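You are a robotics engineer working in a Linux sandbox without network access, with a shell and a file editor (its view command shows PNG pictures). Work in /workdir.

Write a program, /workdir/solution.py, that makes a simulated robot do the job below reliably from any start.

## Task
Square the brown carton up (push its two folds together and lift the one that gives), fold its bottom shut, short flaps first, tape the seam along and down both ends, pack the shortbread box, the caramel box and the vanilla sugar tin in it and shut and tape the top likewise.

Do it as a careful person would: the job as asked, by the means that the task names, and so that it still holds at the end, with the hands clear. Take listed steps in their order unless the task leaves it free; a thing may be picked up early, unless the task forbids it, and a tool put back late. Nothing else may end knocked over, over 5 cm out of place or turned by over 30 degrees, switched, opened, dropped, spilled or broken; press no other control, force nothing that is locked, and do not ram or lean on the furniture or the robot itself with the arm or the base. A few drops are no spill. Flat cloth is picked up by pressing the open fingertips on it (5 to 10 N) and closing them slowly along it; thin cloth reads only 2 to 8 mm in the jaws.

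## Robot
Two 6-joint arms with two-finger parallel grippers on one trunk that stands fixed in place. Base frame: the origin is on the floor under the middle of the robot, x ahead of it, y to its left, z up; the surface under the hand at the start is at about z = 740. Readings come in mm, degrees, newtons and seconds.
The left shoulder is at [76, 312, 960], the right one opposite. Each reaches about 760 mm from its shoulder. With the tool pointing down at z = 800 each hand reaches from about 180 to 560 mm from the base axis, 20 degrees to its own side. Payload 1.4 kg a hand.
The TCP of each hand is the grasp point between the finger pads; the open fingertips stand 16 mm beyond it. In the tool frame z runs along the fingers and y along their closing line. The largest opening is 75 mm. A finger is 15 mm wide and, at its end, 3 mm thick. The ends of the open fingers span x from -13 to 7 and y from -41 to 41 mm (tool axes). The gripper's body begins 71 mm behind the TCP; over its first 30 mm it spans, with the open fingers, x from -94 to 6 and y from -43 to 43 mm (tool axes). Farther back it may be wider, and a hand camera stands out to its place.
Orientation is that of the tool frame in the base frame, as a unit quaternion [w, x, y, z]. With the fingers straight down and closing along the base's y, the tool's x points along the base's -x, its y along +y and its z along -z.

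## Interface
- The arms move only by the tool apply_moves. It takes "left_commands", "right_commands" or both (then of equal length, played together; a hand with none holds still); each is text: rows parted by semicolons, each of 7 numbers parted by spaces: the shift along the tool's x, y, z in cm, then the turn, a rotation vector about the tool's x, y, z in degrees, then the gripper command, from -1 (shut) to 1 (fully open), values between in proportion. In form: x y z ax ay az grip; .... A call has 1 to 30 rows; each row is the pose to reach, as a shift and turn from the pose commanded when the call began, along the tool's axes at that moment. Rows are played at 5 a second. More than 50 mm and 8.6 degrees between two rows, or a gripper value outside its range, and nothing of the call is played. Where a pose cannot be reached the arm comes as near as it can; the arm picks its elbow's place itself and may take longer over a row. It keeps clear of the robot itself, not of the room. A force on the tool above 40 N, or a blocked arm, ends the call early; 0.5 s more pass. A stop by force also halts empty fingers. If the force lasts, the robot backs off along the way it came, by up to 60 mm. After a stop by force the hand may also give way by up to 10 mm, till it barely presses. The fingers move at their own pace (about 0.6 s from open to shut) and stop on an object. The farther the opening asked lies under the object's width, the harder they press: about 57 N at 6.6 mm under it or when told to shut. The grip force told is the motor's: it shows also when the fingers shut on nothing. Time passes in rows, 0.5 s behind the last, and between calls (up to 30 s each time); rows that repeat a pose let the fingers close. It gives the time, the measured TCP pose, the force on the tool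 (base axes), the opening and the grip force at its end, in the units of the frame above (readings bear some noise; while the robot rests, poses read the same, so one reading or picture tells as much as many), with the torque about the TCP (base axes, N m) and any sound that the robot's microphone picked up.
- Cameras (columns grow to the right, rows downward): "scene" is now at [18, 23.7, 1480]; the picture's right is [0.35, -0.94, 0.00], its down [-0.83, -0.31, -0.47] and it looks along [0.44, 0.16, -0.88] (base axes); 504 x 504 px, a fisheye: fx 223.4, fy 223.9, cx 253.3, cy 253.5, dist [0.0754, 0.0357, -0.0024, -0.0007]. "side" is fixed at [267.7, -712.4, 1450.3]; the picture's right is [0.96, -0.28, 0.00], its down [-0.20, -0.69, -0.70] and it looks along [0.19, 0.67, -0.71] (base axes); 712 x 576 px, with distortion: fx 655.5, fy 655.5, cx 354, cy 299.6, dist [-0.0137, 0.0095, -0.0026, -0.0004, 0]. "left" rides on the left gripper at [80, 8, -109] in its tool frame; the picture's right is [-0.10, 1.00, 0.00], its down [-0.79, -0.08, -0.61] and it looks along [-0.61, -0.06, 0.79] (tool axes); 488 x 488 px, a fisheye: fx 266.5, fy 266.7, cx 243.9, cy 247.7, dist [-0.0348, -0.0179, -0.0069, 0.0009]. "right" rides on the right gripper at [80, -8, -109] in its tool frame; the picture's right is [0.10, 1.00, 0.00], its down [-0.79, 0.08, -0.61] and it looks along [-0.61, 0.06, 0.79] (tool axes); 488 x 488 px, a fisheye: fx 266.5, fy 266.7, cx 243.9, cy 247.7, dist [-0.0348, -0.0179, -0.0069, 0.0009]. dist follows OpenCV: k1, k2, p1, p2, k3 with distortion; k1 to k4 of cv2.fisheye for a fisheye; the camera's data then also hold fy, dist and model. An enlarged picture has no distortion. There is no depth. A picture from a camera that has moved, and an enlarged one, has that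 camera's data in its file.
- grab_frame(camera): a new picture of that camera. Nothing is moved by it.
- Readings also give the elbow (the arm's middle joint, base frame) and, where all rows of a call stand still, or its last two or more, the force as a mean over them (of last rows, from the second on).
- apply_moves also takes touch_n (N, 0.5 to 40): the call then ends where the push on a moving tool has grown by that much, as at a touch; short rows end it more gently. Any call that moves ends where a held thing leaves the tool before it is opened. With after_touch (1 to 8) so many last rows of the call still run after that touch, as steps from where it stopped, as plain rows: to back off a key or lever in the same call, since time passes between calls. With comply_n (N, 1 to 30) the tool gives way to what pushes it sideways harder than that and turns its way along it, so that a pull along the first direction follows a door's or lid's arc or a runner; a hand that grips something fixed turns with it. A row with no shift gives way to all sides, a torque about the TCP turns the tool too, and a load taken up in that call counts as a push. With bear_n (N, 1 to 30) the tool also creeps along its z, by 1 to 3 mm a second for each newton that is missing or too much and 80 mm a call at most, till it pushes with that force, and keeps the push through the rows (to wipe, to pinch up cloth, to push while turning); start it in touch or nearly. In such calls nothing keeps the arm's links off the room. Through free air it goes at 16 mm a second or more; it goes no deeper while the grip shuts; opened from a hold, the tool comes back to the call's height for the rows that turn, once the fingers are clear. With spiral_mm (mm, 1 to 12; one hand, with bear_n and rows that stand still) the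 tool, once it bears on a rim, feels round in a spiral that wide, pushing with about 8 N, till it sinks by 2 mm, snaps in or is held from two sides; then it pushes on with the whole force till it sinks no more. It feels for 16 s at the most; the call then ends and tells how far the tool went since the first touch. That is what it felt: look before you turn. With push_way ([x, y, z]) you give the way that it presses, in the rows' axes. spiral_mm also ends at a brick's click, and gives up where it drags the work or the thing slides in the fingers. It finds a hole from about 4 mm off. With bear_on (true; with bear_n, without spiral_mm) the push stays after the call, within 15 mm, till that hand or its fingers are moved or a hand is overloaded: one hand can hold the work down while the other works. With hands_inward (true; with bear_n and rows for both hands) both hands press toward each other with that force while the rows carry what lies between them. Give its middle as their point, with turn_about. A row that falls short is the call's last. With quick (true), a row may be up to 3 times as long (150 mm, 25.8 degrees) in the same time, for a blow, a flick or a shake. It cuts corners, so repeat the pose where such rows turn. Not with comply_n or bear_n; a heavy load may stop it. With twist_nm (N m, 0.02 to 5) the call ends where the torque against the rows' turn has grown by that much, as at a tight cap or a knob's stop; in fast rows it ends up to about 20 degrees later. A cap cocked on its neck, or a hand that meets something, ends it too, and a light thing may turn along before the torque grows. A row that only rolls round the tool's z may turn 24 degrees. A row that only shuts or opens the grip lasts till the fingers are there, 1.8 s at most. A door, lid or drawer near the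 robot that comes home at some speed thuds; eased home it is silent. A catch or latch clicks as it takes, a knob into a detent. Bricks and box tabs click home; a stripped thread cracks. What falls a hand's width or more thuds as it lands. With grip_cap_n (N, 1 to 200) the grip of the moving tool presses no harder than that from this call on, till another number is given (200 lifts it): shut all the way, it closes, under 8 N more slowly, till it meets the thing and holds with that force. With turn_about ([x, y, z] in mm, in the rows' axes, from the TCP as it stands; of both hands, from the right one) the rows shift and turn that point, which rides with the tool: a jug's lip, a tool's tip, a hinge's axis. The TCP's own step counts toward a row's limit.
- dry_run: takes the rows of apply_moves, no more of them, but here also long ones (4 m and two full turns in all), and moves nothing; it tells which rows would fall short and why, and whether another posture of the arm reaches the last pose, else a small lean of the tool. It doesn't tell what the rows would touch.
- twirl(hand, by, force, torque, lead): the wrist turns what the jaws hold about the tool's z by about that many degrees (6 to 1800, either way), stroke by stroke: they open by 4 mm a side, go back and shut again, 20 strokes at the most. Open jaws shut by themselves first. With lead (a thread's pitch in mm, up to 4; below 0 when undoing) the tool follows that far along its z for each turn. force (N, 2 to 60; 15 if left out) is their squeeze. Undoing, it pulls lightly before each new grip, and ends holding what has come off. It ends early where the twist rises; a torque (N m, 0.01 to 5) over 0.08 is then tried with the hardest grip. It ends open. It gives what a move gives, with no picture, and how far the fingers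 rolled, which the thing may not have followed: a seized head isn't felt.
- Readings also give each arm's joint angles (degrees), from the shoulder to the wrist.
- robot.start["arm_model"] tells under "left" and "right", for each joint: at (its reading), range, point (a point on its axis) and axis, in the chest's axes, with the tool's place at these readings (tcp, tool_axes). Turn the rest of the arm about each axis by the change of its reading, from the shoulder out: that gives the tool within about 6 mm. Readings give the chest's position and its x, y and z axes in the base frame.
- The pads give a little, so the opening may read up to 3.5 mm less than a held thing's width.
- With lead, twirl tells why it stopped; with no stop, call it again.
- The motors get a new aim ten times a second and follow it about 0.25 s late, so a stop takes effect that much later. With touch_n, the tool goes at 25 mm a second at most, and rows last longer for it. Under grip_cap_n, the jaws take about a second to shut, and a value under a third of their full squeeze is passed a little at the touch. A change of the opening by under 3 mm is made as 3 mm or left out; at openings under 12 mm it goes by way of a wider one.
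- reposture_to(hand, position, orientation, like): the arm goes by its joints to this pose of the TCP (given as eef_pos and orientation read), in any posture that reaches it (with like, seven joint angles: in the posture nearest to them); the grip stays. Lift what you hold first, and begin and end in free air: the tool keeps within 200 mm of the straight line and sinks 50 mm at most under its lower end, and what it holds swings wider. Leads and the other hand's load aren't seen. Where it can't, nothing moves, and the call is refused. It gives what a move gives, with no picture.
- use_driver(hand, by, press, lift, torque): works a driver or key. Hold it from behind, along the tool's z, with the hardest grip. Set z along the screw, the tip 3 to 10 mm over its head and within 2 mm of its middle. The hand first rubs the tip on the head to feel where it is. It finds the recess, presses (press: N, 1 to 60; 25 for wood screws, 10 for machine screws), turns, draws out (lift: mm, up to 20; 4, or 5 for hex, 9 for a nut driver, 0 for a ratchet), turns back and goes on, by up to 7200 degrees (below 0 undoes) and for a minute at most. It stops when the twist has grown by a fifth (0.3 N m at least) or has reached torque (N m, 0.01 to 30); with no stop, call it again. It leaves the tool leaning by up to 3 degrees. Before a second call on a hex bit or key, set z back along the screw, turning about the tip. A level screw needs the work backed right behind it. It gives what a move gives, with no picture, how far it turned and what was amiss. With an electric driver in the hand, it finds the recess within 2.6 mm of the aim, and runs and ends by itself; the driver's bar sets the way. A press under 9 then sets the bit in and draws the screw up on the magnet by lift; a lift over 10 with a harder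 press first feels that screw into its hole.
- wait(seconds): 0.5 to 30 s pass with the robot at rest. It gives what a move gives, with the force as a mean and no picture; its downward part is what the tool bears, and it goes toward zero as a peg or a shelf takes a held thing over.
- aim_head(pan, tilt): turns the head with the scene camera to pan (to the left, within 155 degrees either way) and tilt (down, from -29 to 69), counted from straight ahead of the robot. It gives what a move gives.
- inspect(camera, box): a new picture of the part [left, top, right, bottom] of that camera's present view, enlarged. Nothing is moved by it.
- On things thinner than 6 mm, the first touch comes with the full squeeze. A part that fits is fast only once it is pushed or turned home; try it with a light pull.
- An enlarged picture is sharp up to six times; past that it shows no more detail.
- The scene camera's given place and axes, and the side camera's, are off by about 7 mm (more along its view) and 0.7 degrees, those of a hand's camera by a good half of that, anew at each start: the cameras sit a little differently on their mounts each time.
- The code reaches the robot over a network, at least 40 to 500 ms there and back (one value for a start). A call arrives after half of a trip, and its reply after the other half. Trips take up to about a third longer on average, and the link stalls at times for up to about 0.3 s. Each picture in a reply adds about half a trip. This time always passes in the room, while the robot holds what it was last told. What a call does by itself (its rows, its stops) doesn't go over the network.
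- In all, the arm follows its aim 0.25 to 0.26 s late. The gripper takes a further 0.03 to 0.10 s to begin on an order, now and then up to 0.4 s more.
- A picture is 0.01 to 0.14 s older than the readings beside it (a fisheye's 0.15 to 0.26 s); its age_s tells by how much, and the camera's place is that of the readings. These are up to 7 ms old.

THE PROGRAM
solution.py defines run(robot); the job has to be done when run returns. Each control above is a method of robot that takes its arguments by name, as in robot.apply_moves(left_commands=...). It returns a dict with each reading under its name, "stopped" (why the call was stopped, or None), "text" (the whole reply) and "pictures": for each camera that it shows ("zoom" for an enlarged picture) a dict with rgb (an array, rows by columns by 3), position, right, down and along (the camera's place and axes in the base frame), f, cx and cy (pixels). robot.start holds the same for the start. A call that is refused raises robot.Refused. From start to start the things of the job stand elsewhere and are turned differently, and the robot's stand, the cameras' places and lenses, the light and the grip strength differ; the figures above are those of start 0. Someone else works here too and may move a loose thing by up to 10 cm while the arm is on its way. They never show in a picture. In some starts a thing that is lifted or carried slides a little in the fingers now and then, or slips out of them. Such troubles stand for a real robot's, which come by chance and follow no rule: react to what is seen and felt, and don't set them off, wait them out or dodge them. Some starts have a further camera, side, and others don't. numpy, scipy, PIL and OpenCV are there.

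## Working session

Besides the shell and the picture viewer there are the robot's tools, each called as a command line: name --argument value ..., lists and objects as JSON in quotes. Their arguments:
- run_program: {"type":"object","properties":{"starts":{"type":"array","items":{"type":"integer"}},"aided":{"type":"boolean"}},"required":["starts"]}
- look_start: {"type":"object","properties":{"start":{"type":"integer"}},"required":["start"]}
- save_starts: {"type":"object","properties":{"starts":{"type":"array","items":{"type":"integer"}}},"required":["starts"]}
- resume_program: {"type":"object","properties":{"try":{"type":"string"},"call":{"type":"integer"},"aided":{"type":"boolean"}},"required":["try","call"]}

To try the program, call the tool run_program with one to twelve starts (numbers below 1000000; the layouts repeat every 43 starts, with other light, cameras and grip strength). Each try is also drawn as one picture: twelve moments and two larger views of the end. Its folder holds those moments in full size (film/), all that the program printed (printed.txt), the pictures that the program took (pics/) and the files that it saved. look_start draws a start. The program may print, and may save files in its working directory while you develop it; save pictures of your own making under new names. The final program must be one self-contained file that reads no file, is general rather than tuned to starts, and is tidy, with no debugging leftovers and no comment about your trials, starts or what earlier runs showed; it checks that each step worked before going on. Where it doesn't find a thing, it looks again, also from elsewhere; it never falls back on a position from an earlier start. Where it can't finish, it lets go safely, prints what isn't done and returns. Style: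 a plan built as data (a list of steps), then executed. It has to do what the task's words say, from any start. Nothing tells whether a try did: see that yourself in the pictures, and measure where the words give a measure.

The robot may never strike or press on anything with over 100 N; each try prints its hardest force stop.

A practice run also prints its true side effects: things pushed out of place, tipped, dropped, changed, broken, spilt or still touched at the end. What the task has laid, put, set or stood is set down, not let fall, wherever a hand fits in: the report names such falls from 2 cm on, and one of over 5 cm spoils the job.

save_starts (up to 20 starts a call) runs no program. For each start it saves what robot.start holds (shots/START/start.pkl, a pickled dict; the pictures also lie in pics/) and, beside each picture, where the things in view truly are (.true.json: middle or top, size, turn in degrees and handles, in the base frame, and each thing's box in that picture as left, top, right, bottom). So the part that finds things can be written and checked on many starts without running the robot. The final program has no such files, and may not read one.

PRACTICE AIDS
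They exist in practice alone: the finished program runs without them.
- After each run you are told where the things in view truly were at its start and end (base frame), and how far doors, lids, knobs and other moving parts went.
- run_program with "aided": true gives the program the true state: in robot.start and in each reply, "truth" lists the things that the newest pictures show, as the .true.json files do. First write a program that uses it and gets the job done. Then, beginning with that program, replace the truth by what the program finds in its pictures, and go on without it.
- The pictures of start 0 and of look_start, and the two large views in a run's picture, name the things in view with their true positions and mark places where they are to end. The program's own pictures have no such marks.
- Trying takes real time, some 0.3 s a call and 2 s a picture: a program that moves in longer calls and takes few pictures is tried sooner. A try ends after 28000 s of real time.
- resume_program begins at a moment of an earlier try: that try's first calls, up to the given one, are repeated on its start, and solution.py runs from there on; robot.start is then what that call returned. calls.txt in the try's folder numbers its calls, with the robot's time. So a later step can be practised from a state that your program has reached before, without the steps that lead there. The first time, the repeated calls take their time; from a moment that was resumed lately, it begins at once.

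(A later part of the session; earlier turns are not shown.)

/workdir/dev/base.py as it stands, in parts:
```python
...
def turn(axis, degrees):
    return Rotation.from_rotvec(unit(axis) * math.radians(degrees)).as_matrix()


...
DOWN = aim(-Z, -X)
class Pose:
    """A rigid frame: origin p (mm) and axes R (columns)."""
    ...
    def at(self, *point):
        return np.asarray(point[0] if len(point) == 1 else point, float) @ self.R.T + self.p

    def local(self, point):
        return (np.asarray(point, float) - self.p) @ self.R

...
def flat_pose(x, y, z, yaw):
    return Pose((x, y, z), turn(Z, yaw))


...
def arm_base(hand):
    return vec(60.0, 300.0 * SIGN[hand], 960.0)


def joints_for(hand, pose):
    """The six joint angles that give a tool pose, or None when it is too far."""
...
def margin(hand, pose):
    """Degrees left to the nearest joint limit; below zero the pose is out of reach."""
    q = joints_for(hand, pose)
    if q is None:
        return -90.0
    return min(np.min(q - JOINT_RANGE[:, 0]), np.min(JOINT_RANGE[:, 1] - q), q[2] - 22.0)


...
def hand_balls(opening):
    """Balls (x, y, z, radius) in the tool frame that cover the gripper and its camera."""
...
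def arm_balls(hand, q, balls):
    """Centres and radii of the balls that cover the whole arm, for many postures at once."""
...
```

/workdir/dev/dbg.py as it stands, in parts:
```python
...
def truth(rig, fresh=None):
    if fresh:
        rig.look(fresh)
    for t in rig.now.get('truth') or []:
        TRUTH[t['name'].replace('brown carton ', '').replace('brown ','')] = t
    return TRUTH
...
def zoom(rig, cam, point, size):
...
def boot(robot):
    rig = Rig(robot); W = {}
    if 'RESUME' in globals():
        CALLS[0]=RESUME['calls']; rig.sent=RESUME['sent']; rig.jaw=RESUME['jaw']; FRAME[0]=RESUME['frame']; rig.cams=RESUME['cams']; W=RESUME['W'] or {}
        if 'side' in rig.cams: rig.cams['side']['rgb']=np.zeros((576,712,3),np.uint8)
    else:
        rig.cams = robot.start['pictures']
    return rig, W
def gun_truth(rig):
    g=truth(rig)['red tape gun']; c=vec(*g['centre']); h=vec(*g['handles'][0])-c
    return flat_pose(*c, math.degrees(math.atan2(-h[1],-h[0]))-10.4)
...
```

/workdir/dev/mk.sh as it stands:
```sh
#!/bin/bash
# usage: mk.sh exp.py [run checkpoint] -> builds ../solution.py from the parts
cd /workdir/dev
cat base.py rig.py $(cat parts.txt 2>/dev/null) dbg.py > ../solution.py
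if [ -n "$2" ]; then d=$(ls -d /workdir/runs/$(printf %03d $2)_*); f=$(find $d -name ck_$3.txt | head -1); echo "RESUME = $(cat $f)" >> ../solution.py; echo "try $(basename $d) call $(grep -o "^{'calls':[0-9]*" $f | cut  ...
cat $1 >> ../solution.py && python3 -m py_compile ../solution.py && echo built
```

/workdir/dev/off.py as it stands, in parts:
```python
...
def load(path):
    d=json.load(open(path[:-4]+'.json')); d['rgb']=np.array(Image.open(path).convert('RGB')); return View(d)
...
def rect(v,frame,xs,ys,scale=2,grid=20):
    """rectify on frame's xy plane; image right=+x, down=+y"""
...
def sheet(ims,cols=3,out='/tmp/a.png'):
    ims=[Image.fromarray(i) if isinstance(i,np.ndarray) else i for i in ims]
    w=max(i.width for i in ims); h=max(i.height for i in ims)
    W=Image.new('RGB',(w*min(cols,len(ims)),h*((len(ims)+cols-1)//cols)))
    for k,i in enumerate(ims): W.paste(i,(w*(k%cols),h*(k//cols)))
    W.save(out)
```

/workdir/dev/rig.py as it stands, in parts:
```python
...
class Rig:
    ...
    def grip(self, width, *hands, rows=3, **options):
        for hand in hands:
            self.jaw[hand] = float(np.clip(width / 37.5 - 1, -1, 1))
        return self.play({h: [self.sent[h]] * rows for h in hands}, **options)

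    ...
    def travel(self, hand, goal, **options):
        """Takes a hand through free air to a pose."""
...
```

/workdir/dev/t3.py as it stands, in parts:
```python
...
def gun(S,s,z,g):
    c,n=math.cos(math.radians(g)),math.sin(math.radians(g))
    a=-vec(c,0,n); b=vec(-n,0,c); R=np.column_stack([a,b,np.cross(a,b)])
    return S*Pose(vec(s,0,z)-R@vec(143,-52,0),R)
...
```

resume_program --try "034_start14" --call 73 --aided true

```text
start 14: the program ran to its end; ended at 216 s after 25 calls; force stops 0; side effects: none; picture: runs/036_start14/film.png
truly, at the start (base frame, mm): brown carton middle [395.0, -8.0, 742.0], turned -102.0 degrees; shortbread box middle [574.0, 362.0, 769.0], turned 119.0 degrees; brown carton inside top [352.0, 1.0, 818.0], turned -102.0 degrees; caramel box middle [483.0, 309.0, 766.0], turned 123.0 degrees; vanilla sugar tin middle [387.0, 264.0, 768.0], turned 127.0 degrees; brown carton back bottom flap middle [277.0, -137.0, 751.0], turned to 0.0 degrees (shut 90.0, open 0.0); brown carton front bottom flap middle [308.0, 10.0, 742.0], turned to 0.0 degrees (shut 90.0, open 0.0); brown carton left bottom flap middle [320.0, 44.0, 748.0], turned to 0.0 degrees (shut 90.0, open 0.0); brown carton back wall middle [364.0, -155.0, 751.0], turned to 178.0 degrees (shut 90.0, open 0.0); brown carton left wall middle [403.0, 26.0, 748.0], turned to 2.0 degrees (shut 90.0, open 0.0); brown carton back top flap middle [451.0, -173.0, 751.0], turned to 0.0 degrees (shut 90.0, open 0.0); sweets board middle [483.0, 309.0, 744.0], turned 123.0 degrees; brown carton front top flap middle [482.0, -27.0, 742.0], turned to 0.0 degrees (shut 90.0, open 0.0); brown carton left top flap middle [486.0, 8.0, 748.0], turned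 to 0.0 degrees (shut 90.0, open 0.0); red tape gun middle [395.0, -393.0, 778.0], turned 1.0 degrees; tape board middle [407.0, -396.0, 744.0], turned -94.0 degrees
truly, at the end (base frame, mm): brown carton middle [285.0, -17.0, 866.0], turned -88.0 degrees; shortbread box middle [574.0, 362.0, 769.0], turned 119.0 degrees; brown carton inside top [362.0, -15.0, 911.0], turned -88.0 degrees; caramel box middle [483.0, 309.0, 766.0], turned 123.0 degrees; vanilla sugar tin middle [387.0, 264.0, 768.0], turned 127.0 degrees; brown carton left wall middle [359.0, 94.0, 866.0], turned to 87.5 degrees (shut 90.0, open 0.0); brown carton left bottom flap middle [359.0, 56.0, 914.0], turned to 88.6 degrees (shut 90.0, open 0.0); brown carton right wall middle [366.0, -130.0, 866.0], turned to 87.5 degrees (shut 90.0, open 0.0); brown carton right bottom flap middle [366.0, -92.0, 914.0], turned to 89.6 degrees (shut 90.0, open 0.0); red tape gun middle [395.0, -393.0, 778.0], turned 1.0 degrees; brown carton left top flap middle [359.0, 94.0, 782.0], turned to 0.0 degrees (shut 90.0, open 0.0); brown carton front bottom flap middle [313.0, -16.0, 943.0], turned to 47.3 degrees (shut 90.0, open 0.0); brown carton right top flap middle [365.0, -130.0, 782.0], turned to -0.0 degrees (shut 90.0, open 0.0); tape board middle [407.0, -396.0, 744.0], turned -94.0 degrees; brown carton back bottom flap middle [411.0, -20.0, 943.0], turned to 46.9 degrees (shut 90.0, open 0.0); sweets board middle [483.0, 309.0, 744.0], turned 123.0 degrees
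truly, parts that move: brown carton back bottom flap turns from 90 (shut) to 0 (open) degrees: 0 at the start, -7.1 to 90.3 on the way, 46.9 at the end; brown carton front bottom flap turns from 90 (shut) to 0 (open) degrees: 0 at the start, -1.4 to 90.3 on the way, 47.3 at the end; brown carton left bottom flap turns from 90 (shut) to 0 (open) degrees: 0 at the start, 0 to 155.6 on the way, 88.6 at the end; brown carton back wall turns from 90 (shut) to 0 (open) degrees: 178 at the start, 90.7 to 178 on the way, 92.5 at the end; brown carton left wall turns from 90 (shut) to 0 (open) degrees: 2 at the start, 2 to 89.3 on the way, 87.5 at the end; brown carton back top flap turns from 90 (shut) to 0 (open) degrees: 0 at the start, -3.1 to 6.4 on the way, -1.1 at the end; brown carton front top flap turns from 90 (shut) to 0 (open) degrees: 0 at the start, -3.3 to 7.6 on the way, 1.9 at the end; brown carton left top flap turns from 90 (shut) to 0 (open) degrees: 0 at the start, 0 to 0 on the way, 0 at the end
3       L(249 -25 984) d(-2 -1 4) F(-1 -1 0) <> c(272 -17 866) y-86 t90 bb=-2 fb=-1 lb=85 rb=90 lw=87 
20      L(260 -22 981) d(-9 -10 23) F(-2 2 5) dr(-5 1 -1) <> c(275 -17 866) y-87 t90 bb=-2 fb=6 lb=85 rb=90 ft=-1 lw=88 
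45      L(281 -19 979) d(-19 -10 39) F(-4 2 8) dr(-6 4 0) <> c(279 -17 866) y-87 t90 bb=-2 fb=21 lb=85 rb=90 bt=5 ft=-3 lw=89 
68      L(313 -19 946) d(-4 -11 32) F(-2 1 6) dr(-6 0 1) <> c(274 -17 866) y-87 t90 bb=-7 fb=60 lb=88 rb=90 ft=1 lw=89 
90      L(315 -14 922) d(-14 -14 38) F(-2 -0 8) dr(-5 3 1) <> c(289 -15 866) y-88 t90 bb=-4 fb=79 lb=89 rb=89 bt=6 ft=-1 lw=89 
95      L(317 -13 914) d(-14 -21 50) F(-2 -1 13) dr(-8 4 1) <> c(289 -14 866) y-88 t90 bb=-6 fb=90 lb=90 rb=90 bt=6 ft=-1 lw=89 
 <back> c(295 -14 866) y-89 t90 bb=-1 fb=47 lb=88 rb=90 lw=89 
3       R(469 -4 996) d(5 1 13) F(-0 -3 3) dr(1 -2 -0) <> c(296 -14 868) y-89 t90 bb=-1 fb=47 lb=88 rb=90 bt=2 lw=89 
20      R(453 -3 993) d(27 12 49) F(3 1 9) dr(6 -9 -1) <> c(292 -14 866) y-89 t90 bb=6 fb=47 lb=88 rb=90 ft=2 lw=89 
45      R(433 -3 991) d(36 16 67) F(3 -0 10) dr(9 -12 -3) <> c(288 -14 866) y-89 t90 bb=17 fb=47 lb=88 rb=90 bt=-3 ft=5 lw=89 
68      R(404 -3 954) d(25 17 53) F(-1 -2 11) dr(7 -9 -2) <> c(297 -14 866) y-89 t90 bb=60 fb=52 lb=88 rb=90 bt=2 ft=2 lw=89 
90      R(402 -1 942) d(40 35 73) F(2 2 11) dr(12 -14 -2) <> c(293 -14 866) y-89 t90 bb=67 fb=63 lb=88 rb=89 ft=5 lw=89 
95      R(398 -1 926) d(51 47 81) F(2 2 14) dr(14 -16 -2) <> c(290 -14 866) y-89 t90 bb=90 fb=76 lb=90 rb=90 bt=-3 ft=8 lw=89 
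 <back> c(285 -17 866) y-88 t90 bb=47 fb=47 lb=89 rb=90 bt=-1 ft=2 lw=88 
[362.5 -18.0 916.5 | x -0.03 1.00 0.00 | z 0.00 0.00 1.00]
ck longs 95
```

```bash
cd /workdir/dev; cat > e.py <<'E'
def run(robot):
    rig,W=boot(robot); S=W['S']
    rig.travel('right',Pose((330,-470,960),turn(Y,-12)@DOWN))
    G=gun_truth(rig) if 'red tape gun' in truth(rig,'scene') else flat_pose(395,-393,778,1)
    zoom(rig,'right',G.at(90,-10,0),190)
    rig.travel('right',Pose((500,-560,900),turn(X,50)@turn(Y,-10)@DOWN))
    zoom(rig,'right',G.at(110,-30,0),150)
    zoom(rig,'scene',(640,-90,830),330)
    zoom(rig,'side',S.p,350)
E
./mk.sh e.py 36 longs
```

```text
try 036_start14 call 95
built
```

resume_program --try "036_start14" --call 95 --aided true

```text
start 14: the program crashed; ended at 218 s after 4 calls; force stops 0; side effects: none; picture: runs/037_start14/film.png
truly, at the start (base frame, mm): brown carton middle [395.0, -8.0, 742.0], turned -102.0 degrees; shortbread box middle [574.0, 362.0, 769.0], turned 119.0 degrees; brown carton inside top [352.0, 1.0, 818.0], turned -102.0 degrees; caramel box middle [483.0, 309.0, 766.0], turned 123.0 degrees; vanilla sugar tin middle [387.0, 264.0, 768.0], turned 127.0 degrees; brown carton back bottom flap middle [277.0, -137.0, 751.0], turned to 0.0 degrees (shut 90.0, open 0.0); brown carton front bottom flap middle [308.0, 10.0, 742.0], turned to 0.0 degrees (shut 90.0, open 0.0); brown carton left bottom flap middle [320.0, 44.0, 748.0], turned to 0.0 degrees (shut 90.0, open 0.0); brown carton back wall middle [364.0, -155.0, 751.0], turned to 178.0 degrees (shut 90.0, open 0.0); brown carton left wall middle [403.0, 26.0, 748.0], turned to 2.0 degrees (shut 90.0, open 0.0); brown carton back top flap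 middle [451.0, -173.0, 751.0], turned to 0.0 degrees (shut 90.0, open 0.0); sweets board middle [483.0, 309.0, 744.0], turned 123.0 degrees; brown carton front top flap middle [482.0, -27.0, 742.0], turned to 0.0 degrees (shut 90.0, open 0.0); brown carton left top flap middle [486.0, 8.0, 748.0], turned to 0.0 degrees (shut 90.0, open 0.0); red tape gun middle [395.0, -393.0, 778.0], turned 1.0 degrees; tape board middle [407.0, -396.0, 744.0], turned -94.0 degrees
truly, at the end (base frame, mm): brown carton middle [285.0, -17.0, 866.0], turned -88.0 degrees; shortbread box middle [574.0, 362.0, 769.0], turned 119.0 degrees; brown carton inside top [362.0, -15.0, 911.0], turned -88.0 degrees; caramel box middle [483.0, 309.0, 766.0], turned 123.0 degrees; vanilla sugar tin middle [387.0, 264.0, 768.0], turned 127.0 degrees; red tape gun middle [395.0, -393.0, 778.0], turned 1.0 degrees; brown carton left wall middle [359.0, 94.0, 866.0], turned to 87.5 degrees (shut 90.0, open 0.0); brown carton left bottom flap middle [359.0, 56.0, 914.0], turned to 88.6 degrees (shut 90.0, open 0.0); tape board middle [407.0, -396.0, 744.0], turned -94.0 degrees; brown carton left top flap middle [359.0, 94.0, 782.0], turned to 0.0 degrees (shut 90.0, open 0.0); brown carton front bottom flap middle [313.0, -16.0, 943.0], turned to 47.3 degrees (shut 90.0, open 0.0); brown carton back bottom flap middle [411.0, -20.0, 943.0], turned to 46.9 degrees (shut 90.0, open 0.0); sweets board middle [483.0, 309.0, 744.0], turned 123.0 degrees; brown carton back wall middle [439.0, -19.0, 866.0], turned to 92.5 degrees (shut 90.0, open 0.0); brown carton right wall middle [366.0, -130.0, 866.0], turned to 87.5 degrees (shut 90.0, open 0.0); brown carton front top flap middle [287.0, -17.0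, 778.0], turned to 1.9 degrees (shut 90.0, open 0.0)
truly, parts that move: brown carton back bottom flap turns from 90 (shut) to 0 (open) degrees: 0 at the start, -7.1 to 90.3 on the way, 46.9 at the end; brown carton front bottom flap turns from 90 (shut) to 0 (open) degrees: 0 at the start, -1.4 to 90.3 on the way, 47.3 at the end; brown carton left bottom flap turns from 90 (shut) to 0 (open) degrees: 0 at the start, 0 to 90 on the way, 88.6 at the end; brown carton back wall turns from 90 (shut) to 0 (open) degrees: 178 at the start, 90.7 to 178 on the way, 92.5 at the end; brown carton left wall turns from 90 (shut) to 0 (open) degrees: 2 at the start, 2 to 89.3 on the way, 87.5 at the end; brown carton back top flap turns from 90 (shut) to 0 (open) degrees: 0 at the start, -3.1 to 6.4 on the way, -1.1 at the end; brown carton front top flap turns from 90 (shut) to 0 (open) degrees: 0 at the start, -3.3 to 7.6 on the way, 1.9 at the end; brown carton left top flap turns from 90 (shut) to 0 (open) degrees: 0 at the start, 0 to 0 on the way, 0 at the end
Traceback (most recent call last):
  File "solution.py", line 592, in run
    rig.travel('right',Pose((500,-560,900),turn(X,50)@turn(Y,-10)@DOWN))
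    ~~~~~~~~~~^^^^^^^^^^^^^^^^^^^^^^^^^^^^^^^^^^^^^^^^^^^^^^^^^^^^^^^^^^
  File "solution.py", line 403, in travel
    raise Trouble("out of the %s arm's reach" % hand)
<run_path>.Trouble: out of the right arm's reach
```

```bash
cd /workdir/dev; Z=1 ./sheet.py last : 2 700
```

```text
/workdir/runs/037_start14 1 (700, 700)
```

View /tmp/a.png

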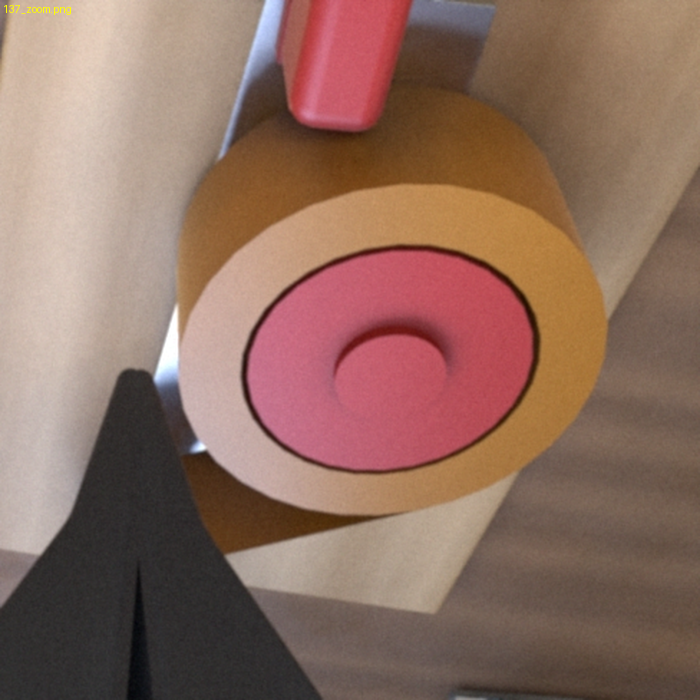

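```bash
cd /workdir/dev; cat > e.py <<'E'
def run(robot):
    rig,W=boot(robot); S=W['S']
    G=flat_pose(395,-393,778,1)
    rig.grip(75,'right',rows=1)
    rig.travel('right',Pose((540,-440,850),turn(Y,25)@DOWN) if margin('right',Pose((540,-440,850),turn(Y,25)@DOWN))>0 else Pose((540,-440,850),DOWN))
    zoom(rig,'right',G.at(110,-20,0),140)
    rig.travel('right',Pose((520,-470,850),turn(Z,80)@DOWN))
    zoom(rig,'right',G.at(110,-30,0),140)
    rig.travel('right',Pose((300,-500,950),DOWN))
    zoom(rig,'scene',(640,-90,830),330)
    zoom(rig,'side',S.p,350)
E
./mk.sh e.py 36 longs
```

```text
try 036_start14 call 95
built
```

resume_program --try "036_start14" --call 95 --aided true

```text
start 14: the program crashed; ended at 216 s after 1 calls; force stops 0; side effects: none; picture: runs/038_start14/film.png
truly, at the start (base frame, mm): brown carton middle [395.0, -8.0, 742.0], turned -102.0 degrees; shortbread box middle [574.0, 362.0, 769.0], turned 119.0 degrees; brown carton inside top [352.0, 1.0, 818.0], turned -102.0 degrees; caramel box middle [483.0, 309.0, 766.0], turned 123.0 degrees; vanilla sugar tin middle [387.0, 264.0, 768.0], turned 127.0 degrees; brown carton back bottom flap middle [277.0, -137.0, 751.0], turned to 0.0 degrees (shut 90.0, open 0.0); brown carton front bottom flap middle [308.0, 10.0, 742.0], turned to 0.0 degrees (shut 90.0, open 0.0); brown carton left bottom flap middle [320.0, 44.0, 748.0], turned to 0.0 degrees (shut 90.0, open 0.0); brown carton back wall middle [364.0, -155.0, 751.0], turned to 178.0 degrees (shut 90.0, open 0.0); brown carton left wall middle [403.0, 26.0, 748.0], turned to 2.0 degrees (shut 90.0, open 0.0); brown carton back top flap middle [451.0, -173.0, 751.0], turned to 0.0 degrees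 (shut 90.0, open 0.0); sweets board middle [483.0, 309.0, 744.0], turned 123.0 degrees; brown carton front top flap middle [482.0, -27.0, 742.0], turned to 0.0 degrees (shut 90.0, open 0.0); brown carton left top flap middle [486.0, 8.0, 748.0], turned to 0.0 degrees (shut 90.0, open 0.0); red tape gun middle [395.0, -393.0, 778.0], turned 1.0 degrees; tape board middle [407.0, -396.0, 744.0], turned -94.0 degrees
truly, at the end (base frame, mm): brown carton middle [285.0, -17.0, 866.0], turned -88.0 degrees; shortbread box middle [574.0, 362.0, 769.0], turned 119.0 degrees; brown carton inside top [362.0, -15.0, 911.0], turned -88.0 degrees; caramel box middle [483.0, 309.0, 766.0], turned 123.0 degrees; vanilla sugar tin middle [387.0, 264.0, 768.0], turned 127.0 degrees; brown carton left wall middle [359.0, 94.0, 866.0], turned to 87.5 degrees (shut 90.0, open 0.0); brown carton left bottom flap middle [359.0, 56.0, 914.0], turned to 88.6 degrees (shut 90.0, open 0.0); brown carton right wall middle [366.0, -130.0, 866.0], turned to 87.5 degrees (shut 90.0, open 0.0); brown carton right bottom flap middle [366.0, -92.0, 914.0], turned to 89.6 degrees (shut 90.0, open 0.0); red tape gun middle [395.0, -393.0, 778.0], turned 1.0 degrees; brown carton left top flap middle [359.0, 94.0, 782.0], turned to 0.0 degrees (shut 90.0, open 0.0); brown carton front bottom flap middle [313.0, -16.0, 943.0], turned to 47.3 degrees (shut 90.0, open 0.0); brown carton right top flap middle [365.0, -130.0, 782.0], turned to -0.0 degrees (shut 90.0, open 0.0); tape board middle [407.0, -396.0, 744.0], turned -94.0 degrees; brown carton back bottom flap middle [411.0, -20.0, 943.0], turned to 46.9 degrees (shut 90.0, open 0.0); sweets board middle [483.0, 309.0, 744.0], turned 123.0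 degrees
truly, parts that move: brown carton back bottom flap turns from 90 (shut) to 0 (open) degrees: 0 at the start, 0 to 46.9 on the way, 46.9 at the end; brown carton front bottom flap turns from 90 (shut) to 0 (open) degrees: 0 at the start, 0 to 47.3 on the way, 47.3 at the end; brown carton left bottom flap turns from 90 (shut) to 0 (open) degrees: 0 at the start, 0 to 88.6 on the way, 88.6 at the end; brown carton back wall turns from 90 (shut) to 0 (open) degrees: 178 at the start, 178 to 178 on the way, 178 at the end; brown carton left wall turns from 90 (shut) to 0 (open) degrees: 2 at the start, 2 to 87.5 on the way, 87.5 at the end; brown carton back top flap turns from 90 (shut) to 0 (open) degrees: 0 at the start, 0 to 0 on the way, 0 at the end; brown carton front top flap turns from 90 (shut) to 0 (open) degrees: 0 at the start, 0 to 0 on the way, 0 at the end; brown carton left top flap turns from 90 (shut) to 0 (open) degrees: 0 at the start, 0 to 0 on the way, 0 at the end
Traceback (most recent call last):
  File "solution.py", line 591, in run
    rig.travel('right',Pose((540,-440,850),turn(Y,25)@DOWN) if margin('right',Pose((540,-440,850),turn(Y,25)@DOWN))>0 else Pose((540,-440,850),DOWN))
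    ~~~~~~~~~~^^^^^^^^^^^^^^^^^^^^^^^^^^^^^^^^^^^^^^^^^^^^^^^^^^^^^^^^^^^^^^^^^^^^^^^^^^^^^^^^^^^^^^^^^^^^^^^^^^^^^^^^^^^^^^^^^^^^^^^^^^^^^^^^^^^^^^^
  File "solution.py", line 403, in travel
    raise Trouble("out of the %s arm's reach" % hand)
<run_path>.Trouble: out of the right arm's reach
```

```bash
cd /workdir/dev; Z=1 ./sheet.py last : 2 700
```

```text
Traceback (most recent call last):
  File "/workdir/dev/./sheet.py", line 17, in <module>
    h=max(int(w*i.height/i.width) for i in ims)
ValueError: max() iterable argument is empty
```

View /tmp/a.png

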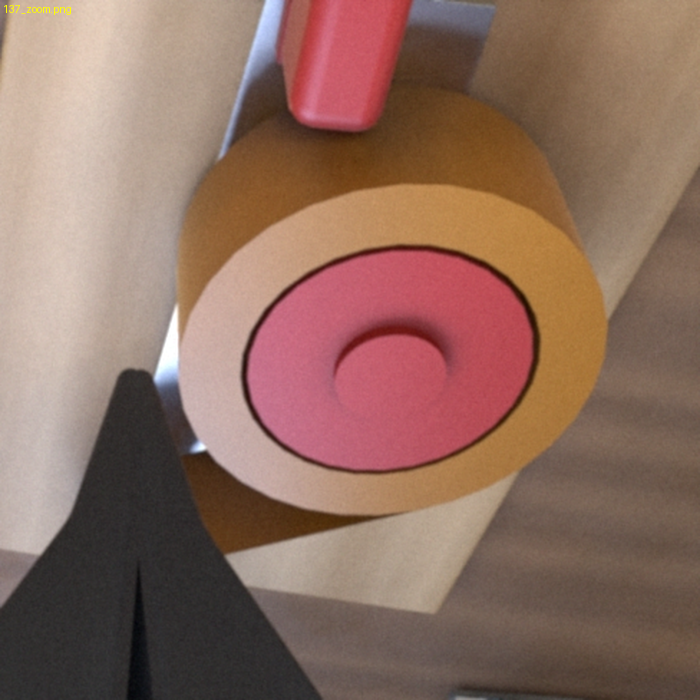

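```bash
cd /workdir/dev; for r in 13 14 15 16 17 18 19 20; do echo $r $(ls ../runs/0${r}_*/pics | grep zoom.png | cut -c1-3); done; python3 - <<'E'
from PIL import Image, ImageDraw
import glob
fs=[f for r in (14,15,16,17,18,19,20) for f in sorted(glob.glob('/workdir/runs/%03d_*/pics/*zoom.png'%r))]
W=Image.new('RGB',(200*8,200*((len(fs)+7)//8)))
for k,f in enumerate(fs):
    i=Image.open(f).convert('RGB').resize((200,200)); ImageDraw.Draw(i).text((2,2),f[14:17]+'/'+f.split('/')[-1][:3],fill=(255,255,0)); W.paste(i,(200*(k%8),200*(k//8)))
W.save('/tmp/a.png')
E
sed -n '/^def run/,$p' ../runs/017_start14/solution.py; sed -n '/^def run/,$p' ../runs/018_start14/solution.py; sed -n '/^def run/,$p' ../runs/020_start14/solution.py; cat t3.py
```

```text
13 025 029
14 041
15 070
16 004
17 008 013 026 031
18 031 040 042
19 050 056 063 068 071
20 066 080 088 095
def run(robot):
    rig,W=boot(robot)
    rig.call('aim_head', pan=-25, tilt=58); rig.look('scene')
    P=gun_truth(rig); print(P, P.yaw)
    G=ggrip(15,-55,False)
    rig.grip(55,'right',rows=1)
    rig.swing_to(right=(P*G).moved(110*Z))
    rig.go('right',P*G,step=15); show(rig,'at',['right'])
    rig.grip(0,'right',rows=5); show(rig,'shut',['right']); print(gun_err(rig,G), rig.now['right_gripper_force'])
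    zoom(rig,'side',P.at(-20,0,20),330)
    for dz in (10,20,40):
        rig.go('right',(P*G).moved(dz*Z),step=5,hold=2); show(rig,'up%d'%dz,['right']); print(gun_err(rig,G)); jt(rig,'right')
    zoom(rig,'side',P.at(-20,0,20),330)
    P2=P.turned(Z,62,P.at(43,6,0))
    rig.go('right',[(P.turned(Z,a,P.at(43,6,0))*G).moved(40*Z) for a in (20,40,62)]); print(gun_err(rig,G))
    rig.go('right',P2*G,step=8); show(rig,'down',['right'])
    rig.grip(55,'right'); rig.go('right',(P2*G).moved(110*Z)); 
    P=gun_truth(rig); print(P,P.yaw,'wanted',P2,P2.yaw)
    G=ggrip(25,-28)
    print('margin',margin('right',P*G),joints_for('right',P*G))
    rig.swing_to(right=(P*G).moved(100*Z))
    ck(rig,'turned',W)
    rig.go('right',P*G,step=15); show(rig,'at',['right'])
    rig.grip(0,'right',rows=5); show(rig,'shut',['right']); print(gun_err(rig,G))
    zoom(rig,'side',P.at(-20,0,20),330)
    for dz in (20,40,120):
        rig.go('right',(P*G).moved(dz*Z),step=8,hold=2); show(rig,'up%d'%dz,['right']); print(gun_err(rig,G)); jt(rig,'right')
    zoom(rig,'side',P.at(-20,0,120),330)
    W['G']=G
    ck(rig,'gun',W)
def run(robot):
    rig,W=boot(robot)
    rig.look('scene')
    P=gun_truth(rig)
    G=ggrip(25,-45)
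    rig.go('right',(P*G).moved(80*Z))
    rig.go('right',P*G,step=15); show(rig,'at',['right'])
    rig.grip(0,'right',rows=5); show(rig,'shut',['right']); print(gun_err(rig,G))
    for dz in (40,140):
        rig.go('right',(P*G).moved(dz*Z),step=8,hold=2); show(rig,'up%d'%dz,['right']); print(gun_err(rig,G)); jt(rig,'right')
    zoom(rig,'side',P.at(-20,0,120),400)
    W['G']=G
    C=carton_truth(truth(rig)); W['C']=C
    S=flat_pose(*C.at(0,-100,0)[:2],753,130); W['S']=S
    for g in (30,50,70,90): print(g,joints_for('right',gunat(S,0,11,g)*G))
    rig.swing_to(right=gunat(S,-60,200,50)*G); rig.look('scene'); show(rig,'',['right']); print(gun_err(rig,G))
    rig.grip(40,'left',rows=1)
    L=Pose(C.at(70,60,13+16),aim((0.2,-0.4,-1),-X))
    rig.swing_to(left=L.moved(80*Z))
    rig.go('left',pressing('left',L,-10*Z),step=10); show(rig,'',['left'])
    rig.go('right',gunat(S,-60,50,50)*G,hold=2); show(rig,'',['right']); print(gun_err(rig,G))
    ck(rig,'above',W)
    zoom(rig,'side',S.at(0,0,40),330)
    zoom(rig,'scene',S.at(0,0,40),330)
def run(robot):
    rig,W=boot(robot); G,C,S=W['G'],W['C'],W['S']; e=S.R[:,0]
    def go(s,z,g,f=0,t=0,roll=0,**k):
        P=gunat(S,s,z,g); P=P.turned(e,roll,P.at(143,-52,0))
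        rig.go('right',gcmd(P,G,-f*Z+t*e),**k)
    def pic(s): zoom(rig,'left',S.at(s,0,10),170)
    rig.look('scene')
    go(30,40,55)
    for roll in (6,-6):
        go(-30,40,70,roll=roll,hold=1); gshow(rig,S,G,'roll%d'%roll)
    for g,f,roll in ((90,16,0),(110,10,0),(128,8,0)):
        print(g,margin('right',gunat(S,-30,11,g)*G))
        go(-30,40,g); go(-30,11,g,f,step=5,hold=3); gshow(rig,S,G,'g%d'%g)
        go(20,11,g,f,step=5); gshow(rig,S,G,'on'); 
        go(35,35,g,0,step=6); gshow(rig,S,G,'lift'); pic(10)
from base import *
import itertools
np.set_printoptions(precision=0,suppress=True,linewidth=200)
def grip(beta,ag,flip=False):
    c,s=math.cos(math.radians(beta)),math.sin(math.radians(beta))
    return Pose((ag,-18,0),aim((s,0,-c),(c,0,s) if flip else (-c,0,-s)))
def gun(S,s,z,g):
    c,n=math.cos(math.radians(g)),math.sin(math.radians(g))
    a=-vec(c,0,n); b=vec(-n,0,c); R=np.column_stack([a,b,np.cross(a,b)])
    return S*Pose(vec(s,0,z)-R@vec(143,-52,0),R)
pts=[(-121,-55,(78,100,120)),(-121,11,(78,100,120)),(-60,11,(20,45,70,90)),(30,11,(20,45,70,90)),(121,11,(0,20,35)),(121,-60,(0,20,35)),(125,-65,(58,))]
def score(hand,S,G):
    return min(max(margin(hand,gun(S,s,z,g)*G) for g in gs) for s,z,gs in pts)
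if __name__=='__main__':
  for hand in HANDS:
   for flip in (False,True):
    res=[]
    for beta,x,y,h in itertools.product((-30,0,25,50,70),(270,330,400),(-250,-170,-90,0),range(0,360,20)):
        res.append((min(score(hand,flat_pose(x,y,top,h),grip(beta,-45,flip)) for top in (916,844)),beta,x,y,h))
    res.sort(reverse=True); print(hand,flip,[('%.0f'%r[0],)+r[1:] for r in res[:10]])
```

View /tmp/a.png

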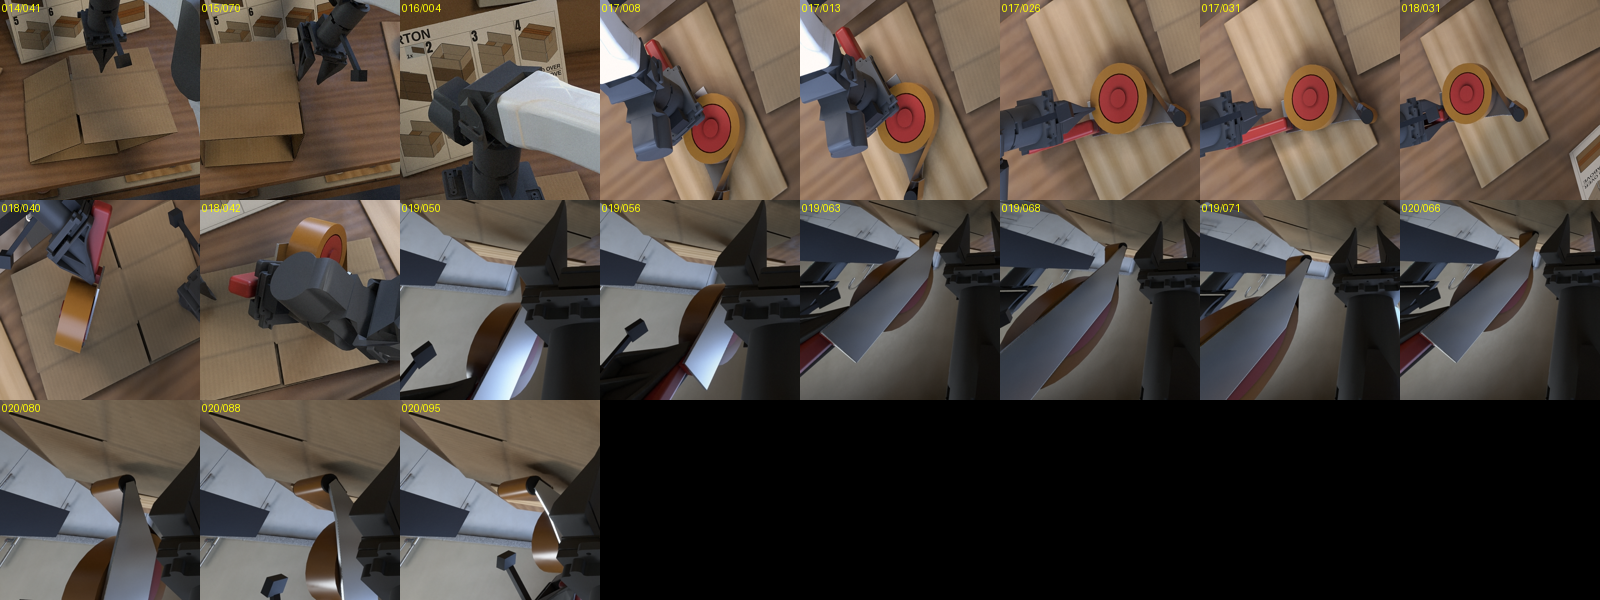

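```bash
cd /workdir/dev; python3 - <<'E'
from PIL import Image, ImageDraw
import glob
W=Image.new('RGB',(1500,600))
i=Image.open(glob.glob('/workdir/runs/017_*/pics/026_zoom.png')[0]).convert('RGB'); w,h=i.size; print(i.size)
W.paste(i.crop((w*.35,h*.28,w,h*.72)).resize((900,500),Image.LANCZOS),(0,0))
i=Image.open(glob.glob('/workdir/runs/020_*/pics/088_zoom.png')[0]).convert('RGB'); w,h=i.size
W.paste(i.crop((w*.25,h*.25,w*.85,h*.85)).resize((600,600),Image.LANCZOS),(900,0))
W.save('/tmp/a.png')
E
```

```text
(712, 577)
```

View /tmp/a.png

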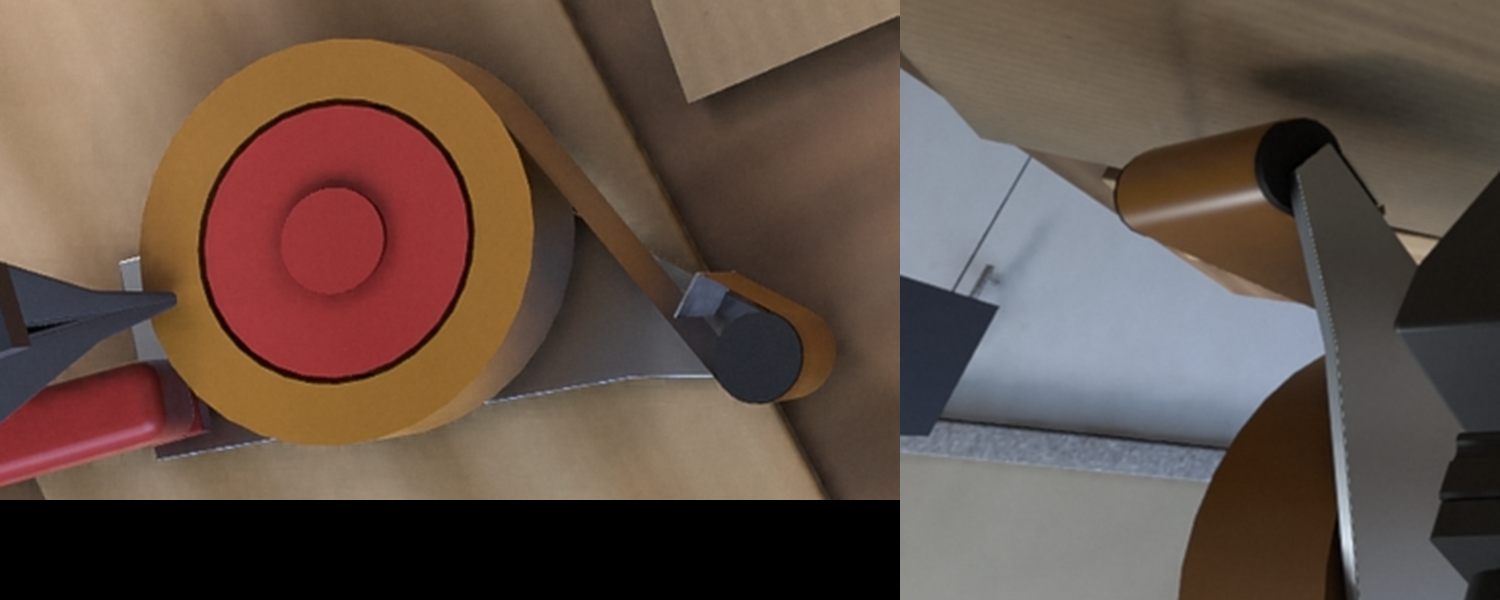

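```bash
cd /workdir/dev; cat > t8.py <<'E'
from base import *
from t3 import grip,gun
import itertools
def gun_balls():
    b=[(a,-18,0,17) for a in range(-140,-10,25)]+[(43+32*math.cos(t),6+32*math.sin(t),c,24) for t in np.arange(8)*math.pi/4 for c in(-8,8)]+[(a,bb,c,14) for a,bb in((100,-35),(125,-35),(140,-49)) for c in(-16,16)]
    return np.array(b,float)
def carried(G):
    b=gun_balls(); return np.c_[G.local(b[:,:3]),b[:,3]]
pts=[(-121,-55,82),(-121,11,80),(-60,11,70),(0,11,60),(60,11,45),(121,11,32),(121,-55,32),(125,-60,58)]
def ev(hand,S,G):
    ps=[gun(S,*p)*G for p in pts]; m=[margin(hand,p) for p in ps]
    if min(m)<-20: return min(m),0,m
    q=np.array([joints_for(hand,p) for p in ps])
    c,r=arm_balls(hand,q,np.vstack([hand_balls(22),carried(G)]))
    tr=(np.linalg.norm(c[...,:2],axis=-1)-45-r).min()
    lb=(np.linalg.norm(c[...,:2]-arm_base(other(hand))[:2],axis=-1)-50-r).min()
    return min(m),min(tr,lb),m
def other(h): return 'left' if h=='right' else 'right'
if __name__=='__main__':
  for flip,beta in ((True,0),(True,15),(True,30),(False,-25),(False,0),(False,25)):
    G=grip(beta,-45 if beta>=0 else -80,flip); print('flip',flip,'beta',beta)
    for x in (360,420,480):
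        o='  x%d'%x
        for y in (-200,-120,-40):
            res=[(min(ev('right',flat_pose(x,y,top,h),G)[0] for top in(916,844)),ev('right',flat_pose(x,y,916,h),G)[1],h) for h in range(90,200,15)]
            o+=' | y%d '%y+' '.join('%d:%.0f/%.0f'%(h,m,t) for m,t,h in res if m>5 and t>10)
        print(o)
E
python3 t8.py
```

```text
flip True beta 0
  x360 | y-200 105:5/23 | y-120  | y-40 90:7/41
  x420 | y-200 90:8/96 105:10/67 | y-120 90:9/79 105:15/51 120:9/25 | y-40 90:6/66 105:20/40 120:22/15
  x480 | y-200 90:20/123 105:14/104 | y-120 90:21/104 105:23/84 120:12/68 | y-40 105:24/69 120:24/52 135:10/44
flip True beta 15
  x360 | y-200 90:8/66 105:13/23 | y-120 105:11/16 | y-40 
  x420 | y-200 90:13/96 105:20/64 120:25/33 135:11/15 | y-120 105:17/49 120:25/18 | y-40 105:15/40 120:24/11
  x480 | y-200 90:19/121 105:27/98 120:27/76 135:13/65 | y-120 105:24/80 120:33/58 135:23/45 150:9/52 | y-40 120:31/44 135:34/28 150:19/26 165:6/54
flip True beta 30
  x360 | y-200 105:10/31 | y-120  | y-40 
  x420 | y-200 105:15/67 120:20/30 150:6/30 | y-120 120:18/19 | y-40 120:15/12
  x480 | y-200 105:19/98 120:26/72 135:27/49 | y-120 120:24/56 135:32/33 150:22/22 | y-40 120:19/43 135:30/22 150:23/10
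flip False beta -25
  x360 | y-200  | y-120  | y-40 
  x420 | y-200  | y-120  | y-40 
  x480 | y-200  | y-120  | y-40 
flip False beta 0
  x360 | y-200  | y-120  | y-40 
  x420 | y-200  | y-120  | y-40 
  x480 | y-200  | y-120  | y-40 
flip False beta 25
  x360 | y-200  | y-120  | y-40 
  x420 | y-200  | y-120  | y-40 
  x480 | y-200  | y-120  | y-40 
```

```bash
cd /workdir/dev; python3 - <<'E'
from off import *
ims=[]
for s in range(20):
    v=load('/workdir/shots/%d/pics/000_scene.png'%s)
    F=Pose((0,0,740),np.column_stack([-Y,-X,-Z]))
    im=rect(v,F,(-450,650),(-800,-100),scale=0.36,grid=100)
    ImageDraw.Draw(im).text((180,235),'start %d'%s,fill=(255,0,0))
    ims.append(im)
sheet(ims,4)
E
```

```text
(no output)
```

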